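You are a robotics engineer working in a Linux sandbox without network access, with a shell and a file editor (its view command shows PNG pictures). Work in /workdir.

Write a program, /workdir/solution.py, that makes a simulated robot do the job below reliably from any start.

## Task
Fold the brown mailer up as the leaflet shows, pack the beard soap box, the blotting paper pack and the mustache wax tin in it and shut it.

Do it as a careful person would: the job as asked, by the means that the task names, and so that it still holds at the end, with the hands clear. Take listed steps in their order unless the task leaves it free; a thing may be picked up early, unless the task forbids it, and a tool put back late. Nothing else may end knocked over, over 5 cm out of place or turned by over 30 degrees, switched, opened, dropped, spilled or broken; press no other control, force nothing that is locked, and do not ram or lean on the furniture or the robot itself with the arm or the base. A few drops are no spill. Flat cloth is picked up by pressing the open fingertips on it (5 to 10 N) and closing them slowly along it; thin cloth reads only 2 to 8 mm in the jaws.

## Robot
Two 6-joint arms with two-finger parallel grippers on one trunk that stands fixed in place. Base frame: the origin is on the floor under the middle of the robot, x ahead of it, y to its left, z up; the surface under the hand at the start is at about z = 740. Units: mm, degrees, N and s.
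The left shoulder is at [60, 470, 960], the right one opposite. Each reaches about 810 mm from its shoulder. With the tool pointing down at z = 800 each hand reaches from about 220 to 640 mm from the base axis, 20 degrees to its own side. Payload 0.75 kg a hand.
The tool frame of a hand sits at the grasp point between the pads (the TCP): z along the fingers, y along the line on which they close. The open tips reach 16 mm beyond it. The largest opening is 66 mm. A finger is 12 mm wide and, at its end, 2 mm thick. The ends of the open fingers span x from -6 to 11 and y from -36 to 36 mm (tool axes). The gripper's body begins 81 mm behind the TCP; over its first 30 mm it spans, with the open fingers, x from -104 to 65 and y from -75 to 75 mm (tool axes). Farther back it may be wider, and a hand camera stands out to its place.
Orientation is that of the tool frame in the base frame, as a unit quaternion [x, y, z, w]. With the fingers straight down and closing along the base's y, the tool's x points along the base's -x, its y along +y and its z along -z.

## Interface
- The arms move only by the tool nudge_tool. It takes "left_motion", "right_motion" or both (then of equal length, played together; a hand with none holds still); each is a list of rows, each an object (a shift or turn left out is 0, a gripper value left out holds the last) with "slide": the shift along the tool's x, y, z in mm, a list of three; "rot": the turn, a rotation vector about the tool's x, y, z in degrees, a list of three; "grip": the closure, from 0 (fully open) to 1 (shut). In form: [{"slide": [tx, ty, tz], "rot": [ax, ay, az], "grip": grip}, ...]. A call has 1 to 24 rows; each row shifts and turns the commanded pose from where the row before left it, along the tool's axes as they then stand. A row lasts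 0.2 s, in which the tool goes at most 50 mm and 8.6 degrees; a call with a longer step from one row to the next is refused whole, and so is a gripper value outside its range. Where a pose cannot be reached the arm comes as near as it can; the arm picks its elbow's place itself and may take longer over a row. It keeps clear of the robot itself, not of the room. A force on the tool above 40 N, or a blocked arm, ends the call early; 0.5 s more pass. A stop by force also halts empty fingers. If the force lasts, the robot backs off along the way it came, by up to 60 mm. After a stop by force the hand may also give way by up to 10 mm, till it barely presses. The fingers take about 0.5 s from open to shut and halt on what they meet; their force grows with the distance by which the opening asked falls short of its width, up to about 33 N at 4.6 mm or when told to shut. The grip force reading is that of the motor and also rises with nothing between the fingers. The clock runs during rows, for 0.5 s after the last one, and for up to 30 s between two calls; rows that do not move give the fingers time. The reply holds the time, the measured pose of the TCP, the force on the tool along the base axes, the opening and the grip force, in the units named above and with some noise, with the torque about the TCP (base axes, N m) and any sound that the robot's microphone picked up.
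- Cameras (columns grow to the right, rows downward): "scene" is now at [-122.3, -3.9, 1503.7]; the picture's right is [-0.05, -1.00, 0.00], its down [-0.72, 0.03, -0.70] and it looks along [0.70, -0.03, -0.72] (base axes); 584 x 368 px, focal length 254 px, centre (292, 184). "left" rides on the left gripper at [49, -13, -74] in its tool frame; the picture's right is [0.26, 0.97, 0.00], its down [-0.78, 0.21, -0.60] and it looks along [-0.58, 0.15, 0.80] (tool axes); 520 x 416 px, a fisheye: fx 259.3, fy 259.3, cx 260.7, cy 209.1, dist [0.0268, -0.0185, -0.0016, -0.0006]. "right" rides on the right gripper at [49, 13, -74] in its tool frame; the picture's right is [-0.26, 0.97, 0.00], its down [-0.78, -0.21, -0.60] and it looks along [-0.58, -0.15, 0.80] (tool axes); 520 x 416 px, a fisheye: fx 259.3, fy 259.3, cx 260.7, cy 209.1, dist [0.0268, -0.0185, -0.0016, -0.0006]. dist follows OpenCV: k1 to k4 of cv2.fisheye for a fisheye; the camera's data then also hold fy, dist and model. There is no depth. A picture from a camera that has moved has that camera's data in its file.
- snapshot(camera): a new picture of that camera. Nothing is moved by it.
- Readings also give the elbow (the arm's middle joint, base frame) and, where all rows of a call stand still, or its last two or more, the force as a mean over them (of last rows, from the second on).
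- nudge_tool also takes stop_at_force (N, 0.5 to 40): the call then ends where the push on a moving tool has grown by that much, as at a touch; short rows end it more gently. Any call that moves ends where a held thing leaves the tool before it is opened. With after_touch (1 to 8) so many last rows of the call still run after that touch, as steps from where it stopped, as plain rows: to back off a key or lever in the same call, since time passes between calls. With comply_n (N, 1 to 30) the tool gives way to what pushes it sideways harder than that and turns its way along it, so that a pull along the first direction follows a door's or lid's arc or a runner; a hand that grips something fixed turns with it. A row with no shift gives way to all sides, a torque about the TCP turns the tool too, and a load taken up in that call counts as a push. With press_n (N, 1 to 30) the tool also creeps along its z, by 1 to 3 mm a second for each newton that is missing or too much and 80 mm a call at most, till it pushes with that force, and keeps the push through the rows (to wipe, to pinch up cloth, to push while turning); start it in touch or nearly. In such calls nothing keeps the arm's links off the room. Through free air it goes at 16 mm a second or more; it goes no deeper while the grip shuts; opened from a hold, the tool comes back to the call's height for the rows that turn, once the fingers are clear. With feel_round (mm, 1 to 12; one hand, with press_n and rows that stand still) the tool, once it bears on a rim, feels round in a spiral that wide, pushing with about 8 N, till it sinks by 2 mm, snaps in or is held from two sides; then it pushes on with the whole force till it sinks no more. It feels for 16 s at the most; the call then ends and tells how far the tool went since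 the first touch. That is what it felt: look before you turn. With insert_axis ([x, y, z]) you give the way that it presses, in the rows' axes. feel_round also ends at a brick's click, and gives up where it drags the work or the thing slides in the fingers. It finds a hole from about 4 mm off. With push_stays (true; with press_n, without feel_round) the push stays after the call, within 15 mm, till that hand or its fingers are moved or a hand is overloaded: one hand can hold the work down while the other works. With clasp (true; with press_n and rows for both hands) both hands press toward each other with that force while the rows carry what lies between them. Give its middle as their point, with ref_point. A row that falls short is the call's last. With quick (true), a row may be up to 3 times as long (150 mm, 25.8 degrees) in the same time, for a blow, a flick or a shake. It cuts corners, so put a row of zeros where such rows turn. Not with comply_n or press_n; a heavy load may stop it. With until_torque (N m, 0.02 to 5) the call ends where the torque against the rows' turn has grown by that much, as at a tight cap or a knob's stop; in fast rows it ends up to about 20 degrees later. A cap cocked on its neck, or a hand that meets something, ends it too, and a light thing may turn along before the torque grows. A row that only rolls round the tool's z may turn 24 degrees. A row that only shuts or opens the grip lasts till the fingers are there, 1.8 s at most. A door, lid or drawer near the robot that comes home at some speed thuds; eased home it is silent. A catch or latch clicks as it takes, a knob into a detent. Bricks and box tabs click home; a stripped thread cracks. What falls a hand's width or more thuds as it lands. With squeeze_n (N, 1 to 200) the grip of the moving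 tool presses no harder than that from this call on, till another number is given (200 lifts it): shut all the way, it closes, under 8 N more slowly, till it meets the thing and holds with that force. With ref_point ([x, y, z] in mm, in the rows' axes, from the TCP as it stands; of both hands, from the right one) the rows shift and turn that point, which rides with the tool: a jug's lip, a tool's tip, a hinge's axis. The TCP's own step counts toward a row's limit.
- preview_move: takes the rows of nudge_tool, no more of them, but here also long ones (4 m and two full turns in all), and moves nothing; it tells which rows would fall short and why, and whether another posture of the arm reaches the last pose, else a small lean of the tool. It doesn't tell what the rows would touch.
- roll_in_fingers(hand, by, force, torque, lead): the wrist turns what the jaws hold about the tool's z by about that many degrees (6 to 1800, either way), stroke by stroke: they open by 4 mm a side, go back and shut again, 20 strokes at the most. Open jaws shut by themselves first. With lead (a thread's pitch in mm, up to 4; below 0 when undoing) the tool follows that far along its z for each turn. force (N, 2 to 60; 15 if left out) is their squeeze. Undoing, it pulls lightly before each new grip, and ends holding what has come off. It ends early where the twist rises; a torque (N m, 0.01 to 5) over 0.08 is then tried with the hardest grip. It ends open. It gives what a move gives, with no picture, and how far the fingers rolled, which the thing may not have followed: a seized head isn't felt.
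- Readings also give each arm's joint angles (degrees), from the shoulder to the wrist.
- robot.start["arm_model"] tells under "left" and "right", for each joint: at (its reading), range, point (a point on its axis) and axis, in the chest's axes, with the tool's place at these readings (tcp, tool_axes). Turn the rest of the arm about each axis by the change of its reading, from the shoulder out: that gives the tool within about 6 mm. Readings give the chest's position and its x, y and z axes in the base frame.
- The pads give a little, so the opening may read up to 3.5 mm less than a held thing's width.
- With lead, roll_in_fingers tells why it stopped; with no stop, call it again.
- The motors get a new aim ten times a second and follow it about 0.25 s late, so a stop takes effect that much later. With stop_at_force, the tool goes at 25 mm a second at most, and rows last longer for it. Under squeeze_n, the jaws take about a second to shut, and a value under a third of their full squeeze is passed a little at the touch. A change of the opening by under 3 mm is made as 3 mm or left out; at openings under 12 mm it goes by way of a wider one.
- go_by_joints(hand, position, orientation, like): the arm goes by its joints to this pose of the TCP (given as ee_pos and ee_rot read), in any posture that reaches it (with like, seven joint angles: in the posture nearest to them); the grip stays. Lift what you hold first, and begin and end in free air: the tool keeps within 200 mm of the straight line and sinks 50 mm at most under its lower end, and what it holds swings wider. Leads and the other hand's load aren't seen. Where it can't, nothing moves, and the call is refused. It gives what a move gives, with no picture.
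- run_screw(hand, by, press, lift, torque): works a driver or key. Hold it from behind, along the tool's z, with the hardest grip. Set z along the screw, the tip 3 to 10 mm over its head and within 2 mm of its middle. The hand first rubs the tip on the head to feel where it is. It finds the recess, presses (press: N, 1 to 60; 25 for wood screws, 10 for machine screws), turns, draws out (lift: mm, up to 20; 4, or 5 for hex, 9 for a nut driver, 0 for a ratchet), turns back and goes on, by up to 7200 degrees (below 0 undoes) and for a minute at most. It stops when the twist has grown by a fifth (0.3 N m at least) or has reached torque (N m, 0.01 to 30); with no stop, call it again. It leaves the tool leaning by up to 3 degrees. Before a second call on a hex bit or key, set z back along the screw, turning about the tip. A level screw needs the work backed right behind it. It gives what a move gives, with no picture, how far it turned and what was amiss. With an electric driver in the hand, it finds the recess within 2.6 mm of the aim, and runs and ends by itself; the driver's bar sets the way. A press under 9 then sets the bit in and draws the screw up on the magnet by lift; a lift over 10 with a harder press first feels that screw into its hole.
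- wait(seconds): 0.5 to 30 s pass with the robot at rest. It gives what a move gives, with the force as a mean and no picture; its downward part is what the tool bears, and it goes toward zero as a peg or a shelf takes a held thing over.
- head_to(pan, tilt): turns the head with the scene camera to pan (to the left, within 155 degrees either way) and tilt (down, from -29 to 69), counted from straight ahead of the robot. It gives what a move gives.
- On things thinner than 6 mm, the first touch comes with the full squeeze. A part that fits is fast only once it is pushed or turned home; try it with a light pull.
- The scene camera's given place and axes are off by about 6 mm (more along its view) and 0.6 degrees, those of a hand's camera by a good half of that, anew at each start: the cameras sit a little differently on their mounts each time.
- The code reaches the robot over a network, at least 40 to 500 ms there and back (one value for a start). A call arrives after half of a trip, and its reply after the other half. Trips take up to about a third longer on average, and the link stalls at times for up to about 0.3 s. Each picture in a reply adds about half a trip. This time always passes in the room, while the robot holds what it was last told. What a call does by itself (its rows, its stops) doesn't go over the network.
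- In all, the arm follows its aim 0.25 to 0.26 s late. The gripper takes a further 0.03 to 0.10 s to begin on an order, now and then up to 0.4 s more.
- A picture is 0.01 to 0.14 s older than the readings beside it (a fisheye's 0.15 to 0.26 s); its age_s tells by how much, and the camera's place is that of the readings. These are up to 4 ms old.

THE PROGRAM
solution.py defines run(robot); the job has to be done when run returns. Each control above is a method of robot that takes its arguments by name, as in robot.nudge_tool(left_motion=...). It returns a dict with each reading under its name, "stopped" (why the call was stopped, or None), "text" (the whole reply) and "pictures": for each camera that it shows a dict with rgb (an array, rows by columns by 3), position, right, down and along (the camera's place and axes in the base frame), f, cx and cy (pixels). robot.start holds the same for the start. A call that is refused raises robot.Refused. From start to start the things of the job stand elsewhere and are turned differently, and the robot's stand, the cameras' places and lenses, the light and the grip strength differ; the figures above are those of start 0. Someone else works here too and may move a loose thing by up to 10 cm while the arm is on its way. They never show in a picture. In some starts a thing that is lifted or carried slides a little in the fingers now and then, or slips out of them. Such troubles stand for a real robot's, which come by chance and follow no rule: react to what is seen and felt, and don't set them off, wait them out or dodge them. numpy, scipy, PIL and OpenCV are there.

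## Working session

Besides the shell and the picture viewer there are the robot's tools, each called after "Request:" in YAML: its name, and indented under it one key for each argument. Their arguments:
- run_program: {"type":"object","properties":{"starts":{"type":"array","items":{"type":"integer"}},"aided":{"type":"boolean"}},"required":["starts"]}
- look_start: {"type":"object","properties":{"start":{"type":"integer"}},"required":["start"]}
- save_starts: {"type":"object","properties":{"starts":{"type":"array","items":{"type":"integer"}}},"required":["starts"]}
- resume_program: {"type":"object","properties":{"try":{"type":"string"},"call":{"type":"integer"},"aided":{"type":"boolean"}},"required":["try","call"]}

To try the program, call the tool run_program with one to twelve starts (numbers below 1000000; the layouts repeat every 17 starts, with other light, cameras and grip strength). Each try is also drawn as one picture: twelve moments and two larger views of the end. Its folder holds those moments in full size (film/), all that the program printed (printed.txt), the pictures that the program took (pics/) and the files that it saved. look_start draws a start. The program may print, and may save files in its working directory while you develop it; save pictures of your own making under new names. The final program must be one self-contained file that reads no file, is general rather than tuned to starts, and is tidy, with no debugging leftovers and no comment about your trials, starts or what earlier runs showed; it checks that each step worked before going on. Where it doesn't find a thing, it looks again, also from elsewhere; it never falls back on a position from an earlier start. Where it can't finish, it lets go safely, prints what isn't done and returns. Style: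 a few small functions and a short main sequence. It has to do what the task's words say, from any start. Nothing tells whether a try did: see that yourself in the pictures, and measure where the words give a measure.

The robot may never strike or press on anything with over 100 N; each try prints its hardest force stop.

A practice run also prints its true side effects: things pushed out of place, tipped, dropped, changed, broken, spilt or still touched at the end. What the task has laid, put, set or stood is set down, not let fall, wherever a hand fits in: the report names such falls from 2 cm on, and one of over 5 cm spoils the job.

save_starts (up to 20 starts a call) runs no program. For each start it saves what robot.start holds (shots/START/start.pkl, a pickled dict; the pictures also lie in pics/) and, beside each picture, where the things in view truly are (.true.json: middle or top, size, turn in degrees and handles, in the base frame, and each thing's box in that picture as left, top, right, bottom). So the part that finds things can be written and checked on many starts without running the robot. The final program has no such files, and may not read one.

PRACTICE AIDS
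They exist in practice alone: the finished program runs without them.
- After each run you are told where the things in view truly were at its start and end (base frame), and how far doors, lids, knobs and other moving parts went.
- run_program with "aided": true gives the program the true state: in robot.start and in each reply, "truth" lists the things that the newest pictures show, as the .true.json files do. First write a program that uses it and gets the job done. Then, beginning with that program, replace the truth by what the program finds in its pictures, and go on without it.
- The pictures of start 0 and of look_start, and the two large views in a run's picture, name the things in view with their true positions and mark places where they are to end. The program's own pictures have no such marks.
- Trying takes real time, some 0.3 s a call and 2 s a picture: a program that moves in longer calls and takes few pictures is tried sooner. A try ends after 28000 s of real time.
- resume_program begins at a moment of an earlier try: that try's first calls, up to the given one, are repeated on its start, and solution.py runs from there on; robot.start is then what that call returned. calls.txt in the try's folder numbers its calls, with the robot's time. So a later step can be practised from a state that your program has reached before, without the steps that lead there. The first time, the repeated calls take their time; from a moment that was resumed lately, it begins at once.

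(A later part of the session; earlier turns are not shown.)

```bash
cd /workdir; wc -l src/* dev/*.py; cat src/00_head.py src/30_model.py
```

```text
    73 src/00_head.py
    60 src/10_kin.py
   110 src/30_model.py
   157 src/40_vision.py
   157 src/50_belief.py
    64 src/52_survey.py
    56 src/55_things.py
   218 src/60_rig.py
    99 src/65_hand.py
    43 src/70_setup.py
   355 src/80_steps.py
   178 src/85_pack.py
    77 src/88_main.py
    11 dev/build.py
    14 dev/cal1.py
    38 dev/cal2.py
    14 dev/cal3.py
    23 dev/cal4.py
    19 dev/cal5.py
     9 dev/calls.py
     5 dev/d.py
   206 dev/dry.py
    14 dev/e1.py
     8 dev/e10.py
    24 dev/e11.py
     7 dev/e12.py
     6 dev/e13.py
     6 dev/e14.py
    43 dev/e15.py
     7 dev/e16.py
     7 dev/e17.py
    16 dev/e18.py
    11 dev/e19.py
    22 dev/e2.py
     6 dev/e20.py
     6 dev/e21.py
    14 dev/e22.py
    21 dev/e3.py
    14 dev/e4.py
     9 dev/e5.py
    19 dev/e6.py
    11 dev/e7.py
     6 dev/e8.py
    13 dev/e9.py
    40 dev/e_cal.py
     9 dev/ed.py
    50 dev/fing.py
     1 dev/full.py
    31 dev/geo.py
    31 dev/kin.py
    44 dev/lib.py
    53 dev/lib0.py
    69 dev/mosaic.py
    12 dev/moves.py
   119 dev/rec.py
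    15 dev/series.py
     6 dev/show.py
    17 dev/sum.py
    24 dev/sv.py
    19 dev/tr.py
    20 dev/view.py
  2836 total
"""Fold a roll-end mailer with two hands, pack three things in it and shut it."""
import re

import cv2
import numpy as np
from scipy.ndimage import map_coordinates
from scipy.optimize import least_squares
from scipy.spatial.transform import Rotation

TABLE = 740.0
SIDE = {"left": 1, "right": -1}
OTHER = {"left": "right", "right": "left"}
UP = np.array([0.0, 0.0, 1.0])


class Unfinished(Exception):
    """A step could not be done."""


# ---------------------------------------------------------------- geometry

def turn(axis, degrees):
    x, y, z = np.asarray(axis, float) / np.linalg.norm(axis)
    k = np.array([[0, -z, y], [z, 0, -x], [-y, x, 0]])
    a = np.radians(degrees)
    return np.eye(3) + np.sin(a) * k + (1 - np.cos(a)) * k @ k


def rx(a):
    return turn((1, 0, 0), a)


def ry(a):
    return turn((0, 1, 0), a)


def rz(a):
    return turn((0, 0, 1), a)


def pose(rot=None, pos=(0, 0, 0)):
    t = np.eye(4)
    t[:3, :3] = np.eye(3) if rot is None else rot
    t[:3, 3] = pos
    return t


def inv(t):
    return pose(t[:3, :3].T, -t[:3, :3].T @ t[:3, 3])


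def apply(t, points):
    return np.asarray(points, float) @ t[:3, :3].T + t[:3, 3]


def rotvec(rot):
    return Rotation.from_matrix(rot).as_rotvec(degrees=True)


def small_pose(x):
    """The pose of a shift x[:3] and a rotation vector x[3:]."""
    return pose(Rotation.from_rotvec(x[3:], degrees=True).as_matrix(), x[:3])


def unit(v):
    v = np.asarray(v, float)
    return v / (np.linalg.norm(v, axis=-1, keepdims=True) + 1e-12)


def wrap(degrees):
    return (degrees + 180) % 360 - 180


# ---------------------------------------------------------------- the mailer's shape
# The mailer's frame lies in the middle of its floor: u (x) toward the lid, v (y) to the left.

CARD = 2.8
FLOOR_U, FLOOR_V, WALL = 56.5, 93.3, 62.9
EAR_V, WING_V, LID = 89.9, 81.9, 109.6


def both_sides(half):
    return half + [(u, -v) for u, v in reversed(half)]


def flat_panels():
    """name: (parent, a point of the hinge, its axis, the outline in the flat blank)."""
    panels = {
        "floor": (None, (0, 0), (0, 1), [(-56.5, 93.3), (56.5, 93.3), (56.5, -93.3), (-56.5, -93.3)]),
        "front": ("floor", (-FLOOR_U, 0), (0, 1),
                  both_sides([(-109.4, 0.1), (-112.3, 7.1), (-119.4, 10), (-119.4, 89.9), (-56.5, 89.9)])),
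        "back": ("floor", (FLOOR_U, 0), (0, -1), both_sides([(119.4, 89.9), (56.5, 89.9)])),
        "lid": ("back", (119.4, 0), (0, -1), both_sides([(229, 81.9), (119.4, 81.9)])),
        "tuck": ("lid", (229, 0), (0, -1),
                 both_sides([(286.5, 59), (284.5, 68), (278, 75), (268, 77.3), (229, 77.3)])),
    }
    ear = [(60, 89.9), (60.3, 138.5), (63.5, 142), (102, 142), (116, 117.5), (117.3, 89.9)]
    wing = [(121.5, 81.9), (125.3, 96), (135, 110), (150, 124), (168.5, 135.8), (204.5, 135.8), (224, 81.9)]
    for hand, s in SIDE.items():
        for name, parent, v, outline in (
                ("outer", "floor", FLOOR_V, [(-58.3, 93.3), (-58.3, 156.2), (58.3, 156.2), (58.3, 93.3)]),
                ("top", hand + " outer", 156.2, [(-54.3, 156.2), (-54.3, 163.1), (54.3, 163.1), (54.3, 156.2)]),
                ("inner", hand + " top", 163.1, [(-54.2, 163.1), (-51.2, 225.3), (51.2, 225.3), (54.2, 163.1)]),
                ("front ear", "front", EAR_V, [(-a, b) for a, b in ear]),
                ("back ear", "back", EAR_V, ear),
                ("wing", "lid", WING_V, wing)):
            panels[f"{hand} {name}"] = (parent, (0, s * v), (s, 0), [(a, s * b) for a, b in outline])
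    return panels


PANELS = flat_panels()
NAMES = list(PANELS)
HINGES = NAMES[1:]
CORNERS = [np.array([(u, v, 0) for u, v in PANELS[name][3]]) for name in NAMES]
SLOTS = [[(a * u, s * v) for u, v in ((18, 84.2), (42.3, 84.2), (42.3, 89), (18, 89))]
         for a in (1, -1) for s in (1, -1)]


def fold(angles):
    """The pose of each panel (flat coordinates to the mailer's frame) at these hinge angles."""
    poses = {"floor": np.eye(4)}
    for name in HINGES:
        parent, point, axis, _ = PANELS[name]
        rot, point = turn((*axis, 0), angles.get(name, 0)), np.array([*point, 0.0])
        poses[name] = poses[parent] @ pose(rot, point - rot @ point)
    return poses


def panel_map():
    """The flat blank as a picture of panel numbers, a pixel to half a millimetre."""
    image = np.full((1000, 1200), 255, np.uint8)
    for k, outline in [(k, PANELS[n][3]) for k, n in enumerate(NAMES)] + [(255, s) for s in SLOTS]:
        cv2.fillPoly(image, [np.round((np.array(outline) + (300, 250)) * 16).astype(np.int32)], k, shift=3)
    return image


PANEL_MAP = panel_map()


def panel_at(points):
    cols, rows = np.round((points[..., :2] + (300, 250)) * 2).astype(int).T
    return PANEL_MAP[np.clip(rows, 0, 999), np.clip(cols, 0, 1199)].T


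def depths(k, panel, origin, rays):
    """How far each ray goes before it meets panel number k at this pose."""
    back = inv(panel)
    o, d = apply(back, origin), rays @ back[:3, :3].T
    t = np.clip((np.sign(o[2]) * CARD / 2 - o[2]) / (d[:, 2] + 1e-12), -1, 2000)
    return np.where((t > 0) & (panel_at(o + d * t[:, None]) == k), t, np.inf)


def nearest(distances):
    """The number of the first panel on each ray (255: none)."""
    return np.where(np.isfinite(np.min(distances, 0)), np.argmin(distances, 0), 255)


def cast(poses, origin, rays):
    return nearest([depths(k, poses[name], origin, rays) for k, name in enumerate(NAMES)])


def edge_samples(step=4.0):
    """Points on the cut edges and creases: panel, place, outward direction, and the panel beyond."""
    rows = []
    for k, outline in [(k, PANELS[n][3]) for k, n in enumerate(NAMES)] + [(0, s) for s in SLOTS]:
        outline = np.array(outline, float)
        for a, b in zip(outline, np.roll(outline, -1, 0)):
            length = np.linalg.norm(b - a)
            normal = unit([b[1] - a[1], a[0] - b[0]])
            if panel_at((a + b) / 2 + normal * 1.2) == k:
                normal = -normal
            count = int((length - 2) / step)
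            for t in (np.arange(count) + 1) / (count + 1):
                point = a + (b - a) * t
                rows.append((k, *point, *normal, panel_at(point + normal)))
    rows = np.array(rows)
    flat = np.zeros((len(rows), 1))
    return rows[:, 0].astype(int), np.hstack([rows[:, 1:3], flat]), np.hstack([rows[:, 3:5], flat]), rows[:, 5]


EDGE_PANEL, EDGE_POINT, EDGE_OUT, EDGE_BEYOND = edge_samples()
```

```bash
cd /workdir; cat src/60_rig.py src/65_hand.py
```

```text
# ---------------------------------------------------------------- moving the arms

TIP = np.array([3.0, 0.0, 16.2])
OPENING = 66.0
STIFFNESS = np.radians([70.0, 265.0, 220.0, 28.0, 70.0, 10.0])
FRICTION = np.array([0.13, 0.85, 0.48, 0.14, 0.2, 0.22])
SAG = np.array([[0, 0, 0, 0], [-0.28, 2.33, 0.34, -0.17], [0, -0.34, 1.39, 0.25],
                [0, 0, 1.52, 1.38], [0, 0, -1.45, 0.82], [0, 0, 0, 1.04]])


def sag(hand, q):
    """How far its own weight pulls each joint from its aim."""
    points, axes, tool = chain(hand, q)
    masses = [points[2], points[3], tool[:3, 3], apply(tool, (-100, 0, 0))]
    return sum(SAG[:, k] * (np.cross(axes, m - points) @ -UP) / 1000 for k, m in enumerate(masses))


class Way:
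    """A waypoint: the tool's true pose, the opening, and the force with which the fingertips push."""

    def __init__(self, tool, gap=0.0, force=(0, 0, 0)):
        self.tool, self.gap, self.force = tool, gap, np.array(force, float)

    def toward(self, other, t):
        rot = self.tool[:3, :3] @ Rotation.from_rotvec(t * rotvec(self.tool[:3, :3].T @ other.tool[:3, :3]), degrees=True).as_matrix()
        tip = (1 - t) * apply(self.tool, TIP) + t * apply(other.tool, TIP)
        return Way(pose(rot, tip - rot @ TIP), (1 - t) * self.gap + t * other.gap, (1 - t) * self.force + t * other.force)

    def shifted(self, shift, gap=None, force=(0, 0, 0)):
        return Way(pose(None, shift) @ self.tool, self.gap if gap is None else gap, force)


class Arm:
    """What one arm was last told, and how to make its soft joints go where they should."""

    def __init__(self, hand, belief, reply):
        self.hand, self.belief = hand, belief
        self.read(reply)
        self.restart(self.resting(), OPENING)

    def resting(self):
        """The command that holds the arm where it is, which is what a stop leaves it with."""
        return forward(self.hand, self.q - sag(self.hand, self.q))

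    def restart(self, command, gap):
        self.command, self.way = command, Way(self.tool(), gap)
        self.aim, self.heading, self.trim = self.q.copy(), np.zeros(6), np.zeros(6)

    def read(self, reply):
        rot = Rotation.from_quat(reply[self.hand + "_ee_rot"]).as_matrix()
        self.reading = pose(rot, reply[self.hand + "_ee_pos"])
        self.q = inverse(self.hand, self.reading)
        self.gap = reply[self.hand + "_finger_gap"]
        self.force = np.array(reply[self.hand + "_ft_force"])

    def tool(self):
        return self.belief.tool(self.hand, self.q)

    def tip(self, finger=0):
        return apply(self.tool(), TIP + (0, finger * self.gap / 2, 0))

    def plan(self, way):
        """The command for a waypoint, with the joints' sag, friction and give allowed for."""
        q = self.belief.joints(self.hand, way.tool)
        moved = np.abs(q - self.aim) > 0.04
        self.heading = np.where(moved, np.sign(q - self.aim), self.heading)
        self.aim, self.way = np.where(moved, q, self.aim), way
        push = torques(self.hand, q, TIP, way.force) / STIFFNESS
        command = forward(self.hand, np.clip(q - sag(self.hand, q) + FRICTION * self.heading + self.trim + push, *RANGE))
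        return command, float(np.clip(1 - way.gap / OPENING, 0, 1))


def split(step, grip, count):
    """One step as so many rows."""
    spin, rows = rotvec(step[:3, :3]) / count, []
    for k in range(count):
        slide = Rotation.from_rotvec(-k * spin, degrees=True).apply(step[:3, 3] / count)
        rows.append({"slide": slide.tolist(), "rot": spin.tolist(), "grip": grip})
    return rows


class Rig:
    """Both arms, the cameras and what is known of the mailer."""

    def __init__(self, robot):
        self.robot, self.belief = robot, Belief()
        self.arms = {hand: Arm(hand, self.belief, robot.start) for hand in SIDE}
        self.hands = {hand: Hand(self, hand) for hand in SIDE}
        self.clicks, self.carrying = 0, False

    def take(self, reply):
        self.reply = reply
        self.clicks += reply.get("heard", "").count("click")
        for arm in self.arms.values():
            arm.read(reply)

    def move(self, paths, step=20.0):
        """Take each hand named through its waypoints, at most `step` mm in a row."""
        plan = []
        for ways in zip(*paths.values()):
            starts = [self.arms[hand].way for hand in paths]
            count = max(self.row_count(a, b, step) for a, b in zip(starts, ways))
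            for t in np.arange(1, count + 1) / count:
                plan.append({hand: self.arms[hand].plan(a.toward(b, t)) for hand, a, b in zip(paths, starts, ways)})
        for _ in range(4):
            plan = self.play(plan)
            if not plan:
                return
        raise Unfinished("a move was stopped again and again")

    def play(self, plan):
        """Send commands as rows. Returns those that are left when a thing has slid off the fingers."""
        rows, origin = {hand: [] for hand in plan[0]}, []
        for k, commands in enumerate(plan):
            steps = {hand: inv(self.arms[hand].command) @ command for hand, (command, _) in commands.items()}
            parts = 1 + int(max(max(np.linalg.norm(s[:3, 3]) / 48, np.linalg.norm(rotvec(s[:3, :3])) / 8.3) for s in steps.values()))
            origin += [k] * parts
            for hand, (command, grip) in commands.items():
                rows[hand] += split(steps[hand], grip, parts)
                self.arms[hand].command = command
        size = int(np.ceil(len(origin) / np.ceil(len(origin) / 24)))
        for k in range(0, len(origin), size):
            self.take(self.robot.nudge_tool(**{hand + "_motion": r[k:k + size] for hand, r in rows.items()}))
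            stop = self.reply["stopped"] or "out of reach" * ("out of reach" in self.reply["text"])
            if "left the tool" in stop and not self.carrying:
                for hand in rows:
                    self.arms[hand].command = self.arms[hand].resting()
                return plan[origin[k + int(re.search(r"row (\d+)", stop).group(1)) - 1]:]
            if stop:
                for hand in rows:
                    self.arms[hand].restart(self.arms[hand].resting(), self.arms[hand].way.gap)
                raise Unfinished(f"a move was stopped: {stop}")
        return []

    @staticmethod
    def row_count(a, b, step):
        shift = np.linalg.norm(apply(a.tool, TIP) - apply(b.tool, TIP))
        spin = np.linalg.norm(rotvec(a.tool[:3, :3].T @ b.tool[:3, :3]))
        return 1 + int(max(shift / step, spin / min(7, 0.6 * step), np.linalg.norm(a.force - b.force) / 3))

    def go(self, hand, *ways, step=20.0):
        self.move({hand: list(ways)}, step)

    def settle(self, hand, tolerance=0.7):
        """Work off what is left between a free hand and its waypoint."""
        arm = self.arms[hand]
        for _ in range(3):
            if np.linalg.norm(arm.tip() - apply(arm.way.tool, TIP)) < tolerance:
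                break
            miss = self.belief.joints(hand, arm.way.tool) - arm.q
            arm.trim += np.where(miss * arm.heading > 0, 0.7, 0.4) * miss
            arm.aim = arm.q.copy()
            self.go(hand, arm.way, arm.way)

    def jump(self, hand, tool):
        """A long move in free air, by the joints."""
        arm = self.arms[hand]
        q = self.belief.joints(hand, tool)
        arm.command = forward(hand, q - sag(hand, q))
        self.take(self.robot.go_by_joints(hand=hand, position=arm.command[:3, 3].tolist(),
                                          orientation=Rotation.from_matrix(arm.command[:3, :3]).as_quat().tolist(),
                                          like=np.insert(q, 2, 0).tolist()))
        arm.restart(arm.command, arm.way.gap)

    def swing(self, hand, way):
        """A move in free air, straight in the joints."""
        start, end = (self.belief.joints(hand, w.tool) for w in (self.arms[hand].way, way))
        self.arms[hand].trim[:] = 0
        count = 1 + int(max(np.abs(end - start) * (2, 2, 2, 1, 1, 1)) / 7)
        self.go(hand, *[Way(self.belief.tool(hand, q), way.gap) for q in np.linspace(start, end, count + 1)[1:]], step=45)

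    def feel(self, hand, way, force, direction=-UP, reach=12.0, step=0.7):
        """Creep on from a waypoint until something pushes back with that force."""
        arm = self.arms[hand]
        self.go(hand, way.shifted(-2 * direction), way, step=3)
        idle = min(-arm.force @ direction, 4.0)
        for depth in np.arange(step, reach, step):
            self.go(hand, way.shifted(depth * direction))
            if -arm.force @ direction - idle > force:
                return
        raise Unfinished("a fingertip met nothing where it should have")

    def press(self, hand, force):
        """Bear down with a hand that touches, until it reads about that force."""
        arm = self.arms[hand]
        for _ in range(5):
            if abs(arm.force[2] - force) < 2:
                break
            self.go(hand, arm.way.shifted(0 * UP, force=arm.way.force - 0.5 * (force - arm.force[2]) * UP))

    def grip(self, hand, gap):
        """Move the fingers alone. Returns the opening that they reach."""
        arm = self.arms[hand]
        arm.way = arm.way.shifted(0 * UP, gap, arm.way.force)
        self.take(self.robot.nudge_tool(**{hand + "_motion": [{"grip": 1 - gap / OPENING}]}))
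        return arm.gap

    def pause(self, seconds):
        self.take(self.robot.wait(seconds=seconds))

    def picture(self, camera):
        return Picture(self.robot.snapshot(camera=camera)["pictures"][camera])

    def look(self, camera, reaches=(12, 7, 4, 3)):
        self.seen = self.picture(camera)
        return self.belief.update(camera, self.seen, reaches)


def attitude(heading, lean=0.0, toward=0.0):
    """The tool pointing down with the camera's side toward `heading`, its wrist then leant toward an azimuth."""
    return turn(rz(toward) @ (0, 1, 0), lean) @ rz(heading + 180) @ ry(180)


def at(rot, point, gap=0.0, finger=0, force=(0, 0, 0)):
    """The waypoint with the middle between the fingertips (or one of them: +1, -1) at a point."""
    return Way(pose(rot, np.asarray(point, float) - rot @ (TIP + (0, finger * gap / 2, 0))), gap, force)


def home(hand):
    """Over the things beside the mailer."""
    return at(attitude(180), (350, 330 * SIDE[hand], 1000), OPENING)


def post(hand):
    """Beside the mailer, with the camera on it."""
    s = SIDE[hand]
    return at(attitude(90 * s, 30, 90 * s), (345, 10 + 215 * s, 970), OPENING)


class Hand:
    """An arm at work on the mailer. Places are given as for the left hand, in the mailer's frame.

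    A stance is the heading of the hand's camera side, the wrist's lean and the azimuth that it leans to."""

    def __init__(self, rig, name):
        self.rig, self.name, self.arm, self.side = rig, name, rig.arms[name], SIDE[name]
        self.mirror = np.array([1, self.side, 1])
        self.busy, self.way_out = False, None

    def way(self, point, stance, gap=0.0, finger=0, force=(0, 0, 0)):
        box, (heading, lean, toward) = self.rig.belief.box(), stance
        rot = box[:3, :3] @ attitude(heading * self.side, lean, toward * self.side)
        return at(rot, apply(box, point * self.mirror), gap, finger * self.side, self.along(force))

    def along(self, vector):
        return self.rig.belief.box()[:3, :3] @ (vector * self.mirror)

    def squared(self, heading, lean, toward):
        """The stance that stays the same to the robot however the mailer is turned."""
        askew = self.side * self.rig.belief.place()[2]
        return heading - askew, lean, toward - askew

    def tip(self, finger=0):
        return apply(inv(self.rig.belief.box()), self.arm.tip(finger * self.side)) * self.mirror

    def spot(self, panel, point, angles):
        """Where a point of a panel, given in the flat blank, lies at these hinge angles."""
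        return apply(fold(angles)[panel], point)

    def go(self, *ways, step=12.0):
        self.rig.go(self.name, *ways, step=step)

    def shift(self, vector, gap=None, step=20.0):
        self.go(self.arm.way.shifted(self.along(vector), gap), step=step)

    def swing(self, way):
        self.busy, self.way_out = True, None
        self.rig.swing(self.name, way)

    def leave(self, *shifts):
        """Stop pushing, let go and withdraw: by these shifts, the way it came, or back along the fingers."""
        self.shift((0, 0, 0))
        if self.arm.gap > self.arm.way.gap + 1.5:
            self.rig.grip(self.name, min(max(self.arm.gap + 8, 36), OPENING))
        for vector in shifts or self.way_out or ():
            self.shift(vector, step=np.linalg.norm(vector) / 4 + 2)
        if not shifts and not self.way_out:
            back = -50 * self.arm.way.tool[:3, 2]
            self.go(self.arm.way.shifted(back), self.arm.way.shifted(back + 50 * UP))
        self.rig.swing(self.name, post(self.name))
        self.busy = False

    def land(self, point, stance, force, above=(0, 0, 60), height=1.4):
        """Press down on a place of the card with the shut fingertips."""
        point = np.array([*point, height + 5.6])
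        self.swing(self.way(point + above, stance))
        self.go(self.way(point + 4 * UP, stance), step=20)
        self.way_out = (0, 0, 10), above
        self.rig.feel(self.name, self.way(point, stance), 2.0)
        self.rig.press(self.name, force)

    def hold(self, point, stance, force, above=(0, 0, 60), height=1.4):
        self.land(point, stance, force, above, height)
        survey(self.rig)
        if np.linalg.norm(self.tip()[:2] - point) > 14:
            raise Unfinished("the mailer is not under the holding hand")

    def hold_ridge(self):
        self.hold((-25, 89), (0, 45, 90), 16, (0, 30, 50), 64.5)

    def clamp(self, force=10.0, place=36.0, lean=20.0):
        """Take the standing front wall between the fingers, bring the mailer to the bench and bear down on it."""
        belief, way = self.rig.belief, self.way(np.array([-FLOOR_U, place, 33]), (-90, lean, 90), 44)
        self.swing(way.shifted(self.along((-45, 10, 75))))
        self.go(way.shifted(self.along((-14, 0, 42))), way)
        self.way_out = (-12, 5, 45), (-35, 10, 35)
        self.rig.settle(self.name, 1.5)
        if not 0.8 < self.rig.grip(self.name, 0) < 6:
            raise Unfinished("the front wall is not between the fingers")
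        if not belief.near(BENCH, 12, 4):
            start = belief.box()
            belief.x[belief.PLACE] = BENCH
            self.go(Way(belief.box() @ inv(start) @ self.arm.way.tool), step=8)
        self.rig.press(self.name, force)
        survey(self.rig)
```

```bash
cd /workdir; cat src/80_steps.py
```

```text
# ---------------------------------------------------------------- folding

# The mailer is folded at the bench. While its lid lies flat it needs more room ahead, and so lies nearer.
BENCH, NEAR = np.array([362, 10, 0]), np.array([278, 10, 0])


def drag(rig, place):
    """Slide the blank to a place with a fingertip on each side of it."""
    belief, hands, start = rig.belief, rig.hands.values(), rig.belief.box()
    points = (-10, 125), (35, 125), (40, 75), (88, 112), (175, 105)
    for hand in hands:
        ahead = [min(apply(box, (*p, 0) * hand.mirror)[0] for box in (start, box_at(place))) > 260 for p in points]
        hand.land(points[np.argmax(ahead)], hand.squared(180, 30, 90), 9)
    paths = {hand.name: [] for hand in hands}
    for stage in np.linspace(belief.place(), place, 6)[1:]:
        for hand in hands:
            tip = apply(hand.arm.way.tool, TIP)
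            shift = apply(box_at(stage) @ inv(start), tip) - tip
            paths[hand.name].append(hand.arm.way.shifted(shift, force=hand.arm.way.force + 4 * unit(shift) - 2 * UP))
    belief.x[belief.PLACE] = place
    rig.move(paths, step=6)
    rig.move({hand.name: [hand.arm.way.shifted(0 * UP), hand.arm.way.shifted(8 * UP)] for hand in hands}, step=3)


def push(hand, holder, ways, step=8.0):
    """Take a hand through waypoints while the holding hand sets itself against the push."""
    rest = holder.arm.way
    braced = [rest.shifted(0 * UP, force=rest.force[2] * UP - 0.55 * way.force * (1, 1, 0)) for way in ways]
    hand.rig.move({hand.name: ways, holder.name: braced}, step)
    watch(hand, holder)


def force_home(hand, holder, way, limit=22.0):
    """Bear down until the fingertip is as deep as the waypoint or presses with the limit, and let the crease set."""
    want, normal = apply(way.tool, TIP), unit(way.force)
    for _ in range(12):
        push(hand, holder, [way], step=4)
        short = (want - hand.arm.tip()) @ normal
        if short < 0.7 or hand.arm.force[2] > limit:
            break
        way = way.shifted(-min(short, 2.0) * UP, force=way.force)
    hand.rig.pause(6)
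    watch(hand, holder)


def pry(hand, holder, panel, edge, inward, heading, shape, strokes):
    """Lift a flat panel with one upright finger against its cut edge; shape(angle) gives the hinge angles.

    The first stroke (angle, force) holds by friction alone and leaves the edge a little up; the second gets under it."""
    rig, edge, inward = hand.rig, np.array([*edge, 0.0]), unit([*inward, 0])
    outward = np.degrees(np.arctan2(-inward[1], -inward[0]))
    finger, outside = np.sign(wrap(heading - outward)), edge - 5 * inward

    def way(point, force=0.0):
        return hand.way(point, (heading, 6, outward), OPENING, finger, force * inward)

    def stage(angle, depth, force):
        point = hand.spot(panel, edge, shape(angle))
        return way(point + (level - min(depth, point[2] / 2)) * UP - (force == 0) * 6 * inward, force)

    def stroke(top, force, depth):
        for part in (0.1, 2, force):
            start = stage(0, 0, part)
            push(hand, holder, [start.shifted(0 * UP, force=start.force + hand.arm.way.force[2] * UP)], 2)
            rig.press(hand.name, 4)
        push(hand, holder, [stage(a, depth, force if a < 30 else 0.6 * force) for a in np.linspace(0, top, 9)[1:]], 5)
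        if np.linalg.norm(hand.arm.tip() - apply(hand.arm.way.tool, TIP)) > 20:
            raise Unfinished("the edge slipped off the finger")
        rig.pause(3)

    def find_table():
        hand.go(way(outside + 9 * UP))
        rig.feel(hand.name, way(outside + 4 * UP), 2.0)
        return hand.tip(finger)[2] + 0.4

    hand.swing(way(outside + 60 * UP))
    hand.go(way(outside + 25 * UP))
    rig.belief.loosen(3, 1)
    rig.look(hand.name)
    level = find_table()
    stroke(*strokes[0], 0)
    push(hand, holder, [stage(t * strokes[0][0], 0, 0) for t in (1, 0.6, 0.3)], 10)
    level = find_table()
    stroke(*strokes[1], 10)


def lift_lid(hand, holder):
    """Pry the lid up by its wing, so that it stays half way up afterwards."""
    def turned(angle, force):
        box = hand.rig.belief.box()
        return Way(box @ fold({"back": angle})["back"] @ inv(box) @ pried.tool, OPENING, force * pried.force)

    WATCH[:] = "back", "lid", "left wing"
    holder.hold((-10, -5), (30, 25, 78), 18)
    pry(hand, holder, "left wing", (212, 115), (-0.94, -0.34), 110,
        lambda a: {"back": a, "lid": min(8, 0.4 * a)}, ((24, 7), (48, 6)))
    pried = hand.arm.way
    push(hand, holder, [turned(a, 0.7) for a in (8, 16, 24, 30)])
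    hand.rig.pause(4)
    push(hand, holder, [turned(a, 0) for a in (22, 10, -2, -14)], 12)
    hand.leave((10, 45, 0), (10, 30, 60))


def fold_front(hand, holder):
    """Card springs back by a good third, so the wall is folded far over."""
    def way(angle, pushing=1):
        frame = fold({"front": angle})["front"]
        edge = hand.spot("front", (-119.4, np.interp(angle, (55, 100), (26, 42)), -1.4), {"front": angle})
        normal, down = (frame[:3, 2], frame[:3, 0]) if angle > 90 else (np.array([1, 0, 0]), -UP)
        stance = -90, np.interp(angle, (45, 100), (6, 20)), np.interp(angle, (45, 75), (180, 100))
        return hand.way(edge + 10 * down, stance, OPENING, 1, pushing * 4.5 * normal)

    WATCH[:] = "front", "back", "left front ear"
    holder.hold((12, 3), (-90, 38, 65), 23, (0, 0, 110))
    start = hand.rig.belief.angles()["front"]
    if start < 50:
        pry(hand, holder, "front", (-119.4, 26), (1, 0), -90, lambda a: {"front": a}, ((26, 9), (45, 9)))
    else:
        hand.swing(way(40, 0).shifted(70 * UP))
        hand.go(way(40, 0))
    push(hand, holder, [way(a) for a in range(55, 146, 10)], 10)
    force_home(hand, holder, way(153))
    push(hand, holder, [way(a, 0) for a in range(140, 75, -15)], 12)
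    hand.leave((-15, 10, 60))


def fold_back(hand, holder):
    """Swing the lid over with a level finger under the tuck flap, then slide down it and press on the back wall."""
    def way(angle, reach=245, pushing=1):
        angles = {"back": angle, "lid": pushing * np.interp(reach, (120, 245), (0, 7))}
        lean = min(np.interp(angle, (25, 50), (74, 80)), np.interp(reach, (170, 245), (40, 80)))
        toward = np.interp(angle, (25, 50), (14, 0)) + np.interp(reach, (105, 245), (70, 90))
        point = reach, np.interp(reach, (105, 245), (30, 60)), np.interp(reach, (170, 245), (-3.5, -10))
        force = pushing * 200 / (reach - FLOOR_U) * fold(angles)["lid"][:3, 2]
        stance = np.interp(angle, (40, 130), (95, 160)), lean, toward
        return hand.way(hand.spot("lid", point, angles), stance, force=force)

    WATCH[:] = "back", "lid", "front", "left back ear"
    holder.hold((-10, 147), (180, 38, 90), 20, (0, 30, 60))
    start = hand.rig.belief.angles()["back"] - 3
    hand.swing(way(start, pushing=0).shifted(hand.along((0, 100, 10))))
    hand.go(way(start, pushing=0))
    push(hand, holder, [way(a) for a in np.linspace(start, 130, 10)[1:]], 10)
    push(hand, holder, [way(130, reach) for reach in (220, 195, 170, 140, 105)], 6)
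    force_home(hand, holder, way(151, 105))
    push(hand, holder, [way(131, r, 0.3) for r in (105, 145, 195)] + [way(a, pushing=0) for a in range(125, 75, -12)], 10)
    hand.leave((0, 100, 0))


def fold_flap(hand, holder, way, behind, top):
    """Push a flap from behind round its upright crease, wait for the crease to set and let it come back."""
    start = way(-10, 0).shifted(hand.along(behind))
    hand.swing(start.shifted(hand.along((0, 85, 65))))
    hand.go(start)
    push(hand, holder, [way(a) for a in np.linspace(-10, top, 11)], 10)
    hand.rig.pause(5)
    push(hand, holder, [way(a, 0) for a in range(135, 74, -15)], 12)
    hand.shift((0, 90, 65))


def flap_stance(angle, wall):
    stances = {"front": ((200, 55, 90), (200, 55, 77)), "back": ((-20, 55, 90), (0, 55, 103))}[wall]
    return [np.interp(angle, (60, 140), pair) for pair in zip(*stances)]


def fold_ear(hand, holder, wall):
    """The ear is pushed low down, where the push hardly bends its wall."""
    ear, end = f"left {wall} ear", np.sign(PANELS[wall][1][0])

    def way(angle, pushing=1):
        angles = {wall: 87, ear: angle}
        point = hand.spot(ear, (75 * end, 131, -3 - 3 * abs(np.cos(np.radians(angle)))), angles)
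        return hand.way(point, flap_stance(angle, wall), force=pushing * 1.8 * fold(angles)[ear][:3, 2])

    WATCH[:] = f"{hand.name} {wall} ear", wall
    fold_flap(hand, holder, way, (40 * end, -10, 0), 150)


def fold_ears(hand, holder):
    holder.clamp()
    fold_ear(hand, holder, "back")
    fold_ear(hand, holder, "front")
    hand.leave((0, 5, 20))


# The side walls are worked on at this u, clear of the lid.
SIDE_U = -8


def rolling(hand, outer, curl, reach, pushing=1):
    """A fingertip on the inner wall, so far from its crease; the other finger comes up to the outer wall."""
    top = np.interp(curl, (25, 50, 135), (4, 16, 98))
    angles = {"left outer": outer, "left top": top, "left inner": curl - top}
    point = hand.spot("left inner", (SIDE_U, 163.1 + reach, -2), angles)
    lean, gap = np.interp(curl, (135, 155), (10, 0)), np.interp(curl, (135, 155), (OPENING, 50))
    force = np.interp(curl, (20, 35), (0.4, 1)) * 150 / (reach + 5) * fold(angles)["left inner"][:3, 2]
    force[1] = min(force[1], np.interp(curl, (60, 100), (0, -1.5)))
    return hand.way(point, (0, lean, 90), gap, 1, pushing * force)


def raise_side(hand, holder):
    def prying(angle):
        outer, curl = np.interp(angle, (0, 28, 70), (0, 5, 35)), np.interp(angle, (0, 28, 70), (0, 28, 42))
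        return {"left outer": outer, "left top": 0.3 * curl, "left inner": 0.7 * curl}

    def raising(outer):
        edge = hand.spot("left inner", (SIDE_U, 225.3, -1.4), {"left outer": outer, "left top": 10, "left inner": 28})
        return hand.way(edge - 12 * UP, (0, 6, 90), np.interp(outer, (40, 80), (OPENING, 25)), -1, (0, -2, 0))

    pry(hand, holder, "left inner", (SIDE_U, 225.3), (0, -1), 0, prying, ((22, 9), (70, 9)))
    push(hand, holder, [raising(a) for a in (45, 58, 70, 80, 90)])
    hand.rig.pause(3)
    push(hand, holder, [hand.arm.way.shifted(hand.along(v)) for v in ((0, 20, 10), (0, 90, 30), (0, 150, 30))], 15)


def square_back(hand, holder):
    """Push the back wall upright by the lid's wing. While it leans, its ears stand too high for the side walls."""
    lid = hand.rig.belief.angles()["lid"]
    ways = [hand.way(hand.spot("lid", (182, 122, -6), {"back": a, "lid": lid}), (180, 55, 85)) for a in (65, 80, 91)]
    hand.swing(ways[0].shifted(hand.along((0, 70, 50))))
    hand.go(ways[0])
    push(hand, holder, ways[1:], 6)
    hand.rig.settle(hand.name, 1.5)
    watch(hand, holder)
    hand.go(ways[0])
    hand.shift((0, 70, 50))


def roll_side(hand, holder):
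    """Roll the inner wall over the ears, pushing close to the creases first so that the wall's top bends too."""
    stages = [(a, 22, 50) for a in (50, 70, 90)] + [(90, 25, 17)]
    stages += [(90, c, np.interp(c, (110, 156), (17, 58))) for c in (45, 60, 80, 100, 115, 130, 140, 148, 156)]
    start = rolling(hand, 45, 15, 50, 0)
    hand.swing(start.shifted(hand.along((0, 40, 50))))
    hand.go(start.shifted(hand.along((0, 30, 0))), start.shifted(hand.along((0, 15, 0))))
    hand.rig.settle(hand.name, 2.0)
    for stage in stages:
        push(hand, holder, [rolling(hand, *stage)])


def latch_side(hand, holder):
    """Squeeze the rolled wall together and draw the inner wall down until both its tabs have clicked."""
    rig, clicks = hand.rig, hand.rig.clicks
    for height in (10, 30, 20, 35):
        if height > 10:
            hand.go(hand.way(np.array([SIDE_U, 89, height]), (0, 0, 90), 24))
        rig.grip(hand.name, 0)
        watch(hand, holder)
        top = hand.tip()[2]
        for force in range(8, 40, 4):
            hand.go(hand.arm.way.shifted(0 * UP, force=-force * UP))
            if hand.tip()[2] < top - 3 or hand.arm.force[2] > 29:
                break
        watch(hand, holder)
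        hand.shift((0, 0, 0))
        rig.grip(hand.name, 24)
        watch(hand, holder)
        if rig.clicks >= clicks + 2:
            break
    hand.leave((0, 0, 100))


def fold_side(hand, holder):
    WATCH[:] = [f"{hand.name} {n}" for n in ("outer", "top", "inner", "front ear", "back ear")] + ["front", "back"]
    holder.clamp(20)
    raise_side(hand, holder)
    mark(hand.rig, 'raised ' + hand.name, '')
    square_back(hand, holder)
    roll_side(hand, holder)
    mark(hand.rig, 'rolled ' + hand.name, '')
    latch_side(hand, holder)


def seat_side(hand):
    """Bear on the top of a side wall until its tabs are home."""
    WATCH[:] = [f"{hand.name} {n}" for n in ("outer", "top", "inner", "front ear", "back ear")] + ["front", "back"]
    rig, way = hand.rig, hand.way(np.array([-28, 86, 72]), (-90, 3, 90), 14)
    hand.swing(way.shifted(50 * UP))
    hand.go(way.shifted(4 * UP))
    rig.settle(hand.name)
    rig.feel(hand.name, way, 3.0)
    for force in (12, 20, 30):
        rig.press(hand.name, force)
        watch(hand, hand)
    rig.pause(3)
    hand.leave((0, 0, 10), (0, 0, 50))


# ---------------------------------------------------------------- shutting

def fold_tuck(hand, holder):
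    """Take the tuck flap by its corner and turn it about its crease. Left a little open, it holds the lid shut."""
    rig = hand.rig
    holder.hold_ridge()
    box, angles = rig.belief.box(), rig.belief.angles()
    upright = {"back": angles["back"], "lid": angles["lid"]}
    grasp = hand.way(hand.spot("tuck", (252, 52, 0), upright), (-90, 60, 90), 30)

    def way(angle, gap, out=0.0):
        moved = box @ fold({"back": 90, "tuck": angle})["tuck"] @ inv(box @ fold(upright)["tuck"])
        return Way(moved @ grasp.tool @ pose(None, (0, 0, -out)), gap)

    WATCH[:] = "back", "lid", "tuck"
    hand.swing(way(angles["tuck"], 30, 60))
    hand.go(way(angles["tuck"], 30))
    rig.settle(hand.name, 1.5)
    rig.grip(hand.name, 4)
    push(hand, holder, [way(a, 4) for a in np.linspace(angles["tuck"], 120, 9)[1:]], 10)
    rig.pause(5)
    push(hand, holder, [way(a, 4) for a in (100, 85, 70)], 10)
    rig.grip(hand.name, 30)
    hand.leave((0, 55, 30))


def fold_wing(hand, holder):
    def way(angle, pushing=1):
        angles = {"back": 89, "lid": pushing * np.interp(angle, (0, 30, 90, 150), (0, 7, 0, -4)), "left wing": angle}
        point = hand.spot("left wing", (168, 125, -3 - 3 * abs(np.cos(np.radians(angle)))), angles)
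        return hand.way(point, flap_stance(angle, "back"), force=pushing * 3 * fold(angles)["left wing"][:3, 2])

    WATCH[:] = "back", "lid", "tuck", hand.name + " wing"
    holder.clamp(20, 20, 10)
    fold_flap(hand, holder, way, (15, 0, 0), 152)
    hand.leave((0, 5, 10))


def shut_lid(hand, holder):
    """One fingertip on the tuck flap and one on the lid bring the lid down with the flap inside the front wall."""
    def both(lid, tuck, on_lid, on_tuck, forward, down):
        angles = {"back": 89.5, "lid": lid, "tuck": tuck}
        rear = hand.spot("lid", (229 - on_lid, 30, -1.4), angles)
        front = hand.spot("tuck", (229 + on_tuck, 30, -1.4), angles)
        u, _, z = rear - front
        tilt = np.degrees(np.arctan2(z, u))
        stance = -90, np.hypot(tilt, 22), np.degrees(np.arctan2(22, -tilt))
        return hand.way((rear + front) / 2, stance, np.hypot(u, z), force=(forward, 0, -down))

    def one(panel, reach, lid, tuck, down):
        point = hand.spot(panel, (reach, 30, -1.4), {"back": 89.5, "lid": lid, "tuck": tuck})
        return hand.way(point, (-90, 22, 90), OPENING, 1 if panel == "tuck" else -1, (0, 0, -down))

    WATCH[:] = "back", "lid", "tuck", "left wing", "right wing", "front"
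    holder.hold_ridge()
    ways = [one("tuck", 271, 0, tuck, down) for tuck, down in ((55, 0), (80, 2), (100, 3))]
    ways += [both(*stage) for stage in ((3, 116, 20, 42, 0, 3), (15, 116, 27, 41, -2, 4), (30, 116, 35, 39, -1, 5),
                                        (45, 116, 43, 37, 0, 6), (55, 116, 48, 35, 1, 6), (63, 116, 52, 31, 2, 6),
                                        (72, 110, 54, 24, 2, 6))]
    ways += [one("lid", 175, lid, 90, down) for lid, down in ((76, 5), (83, 6), (90, 8), (91, 14))]
    hand.swing(ways[0].shifted(30 * UP))
    for way in ways:
        push(hand, holder, [way], 6)
    hand.rig.pause(5)
    hand.leave((0, 0, 10), (0, 0, 60))
```

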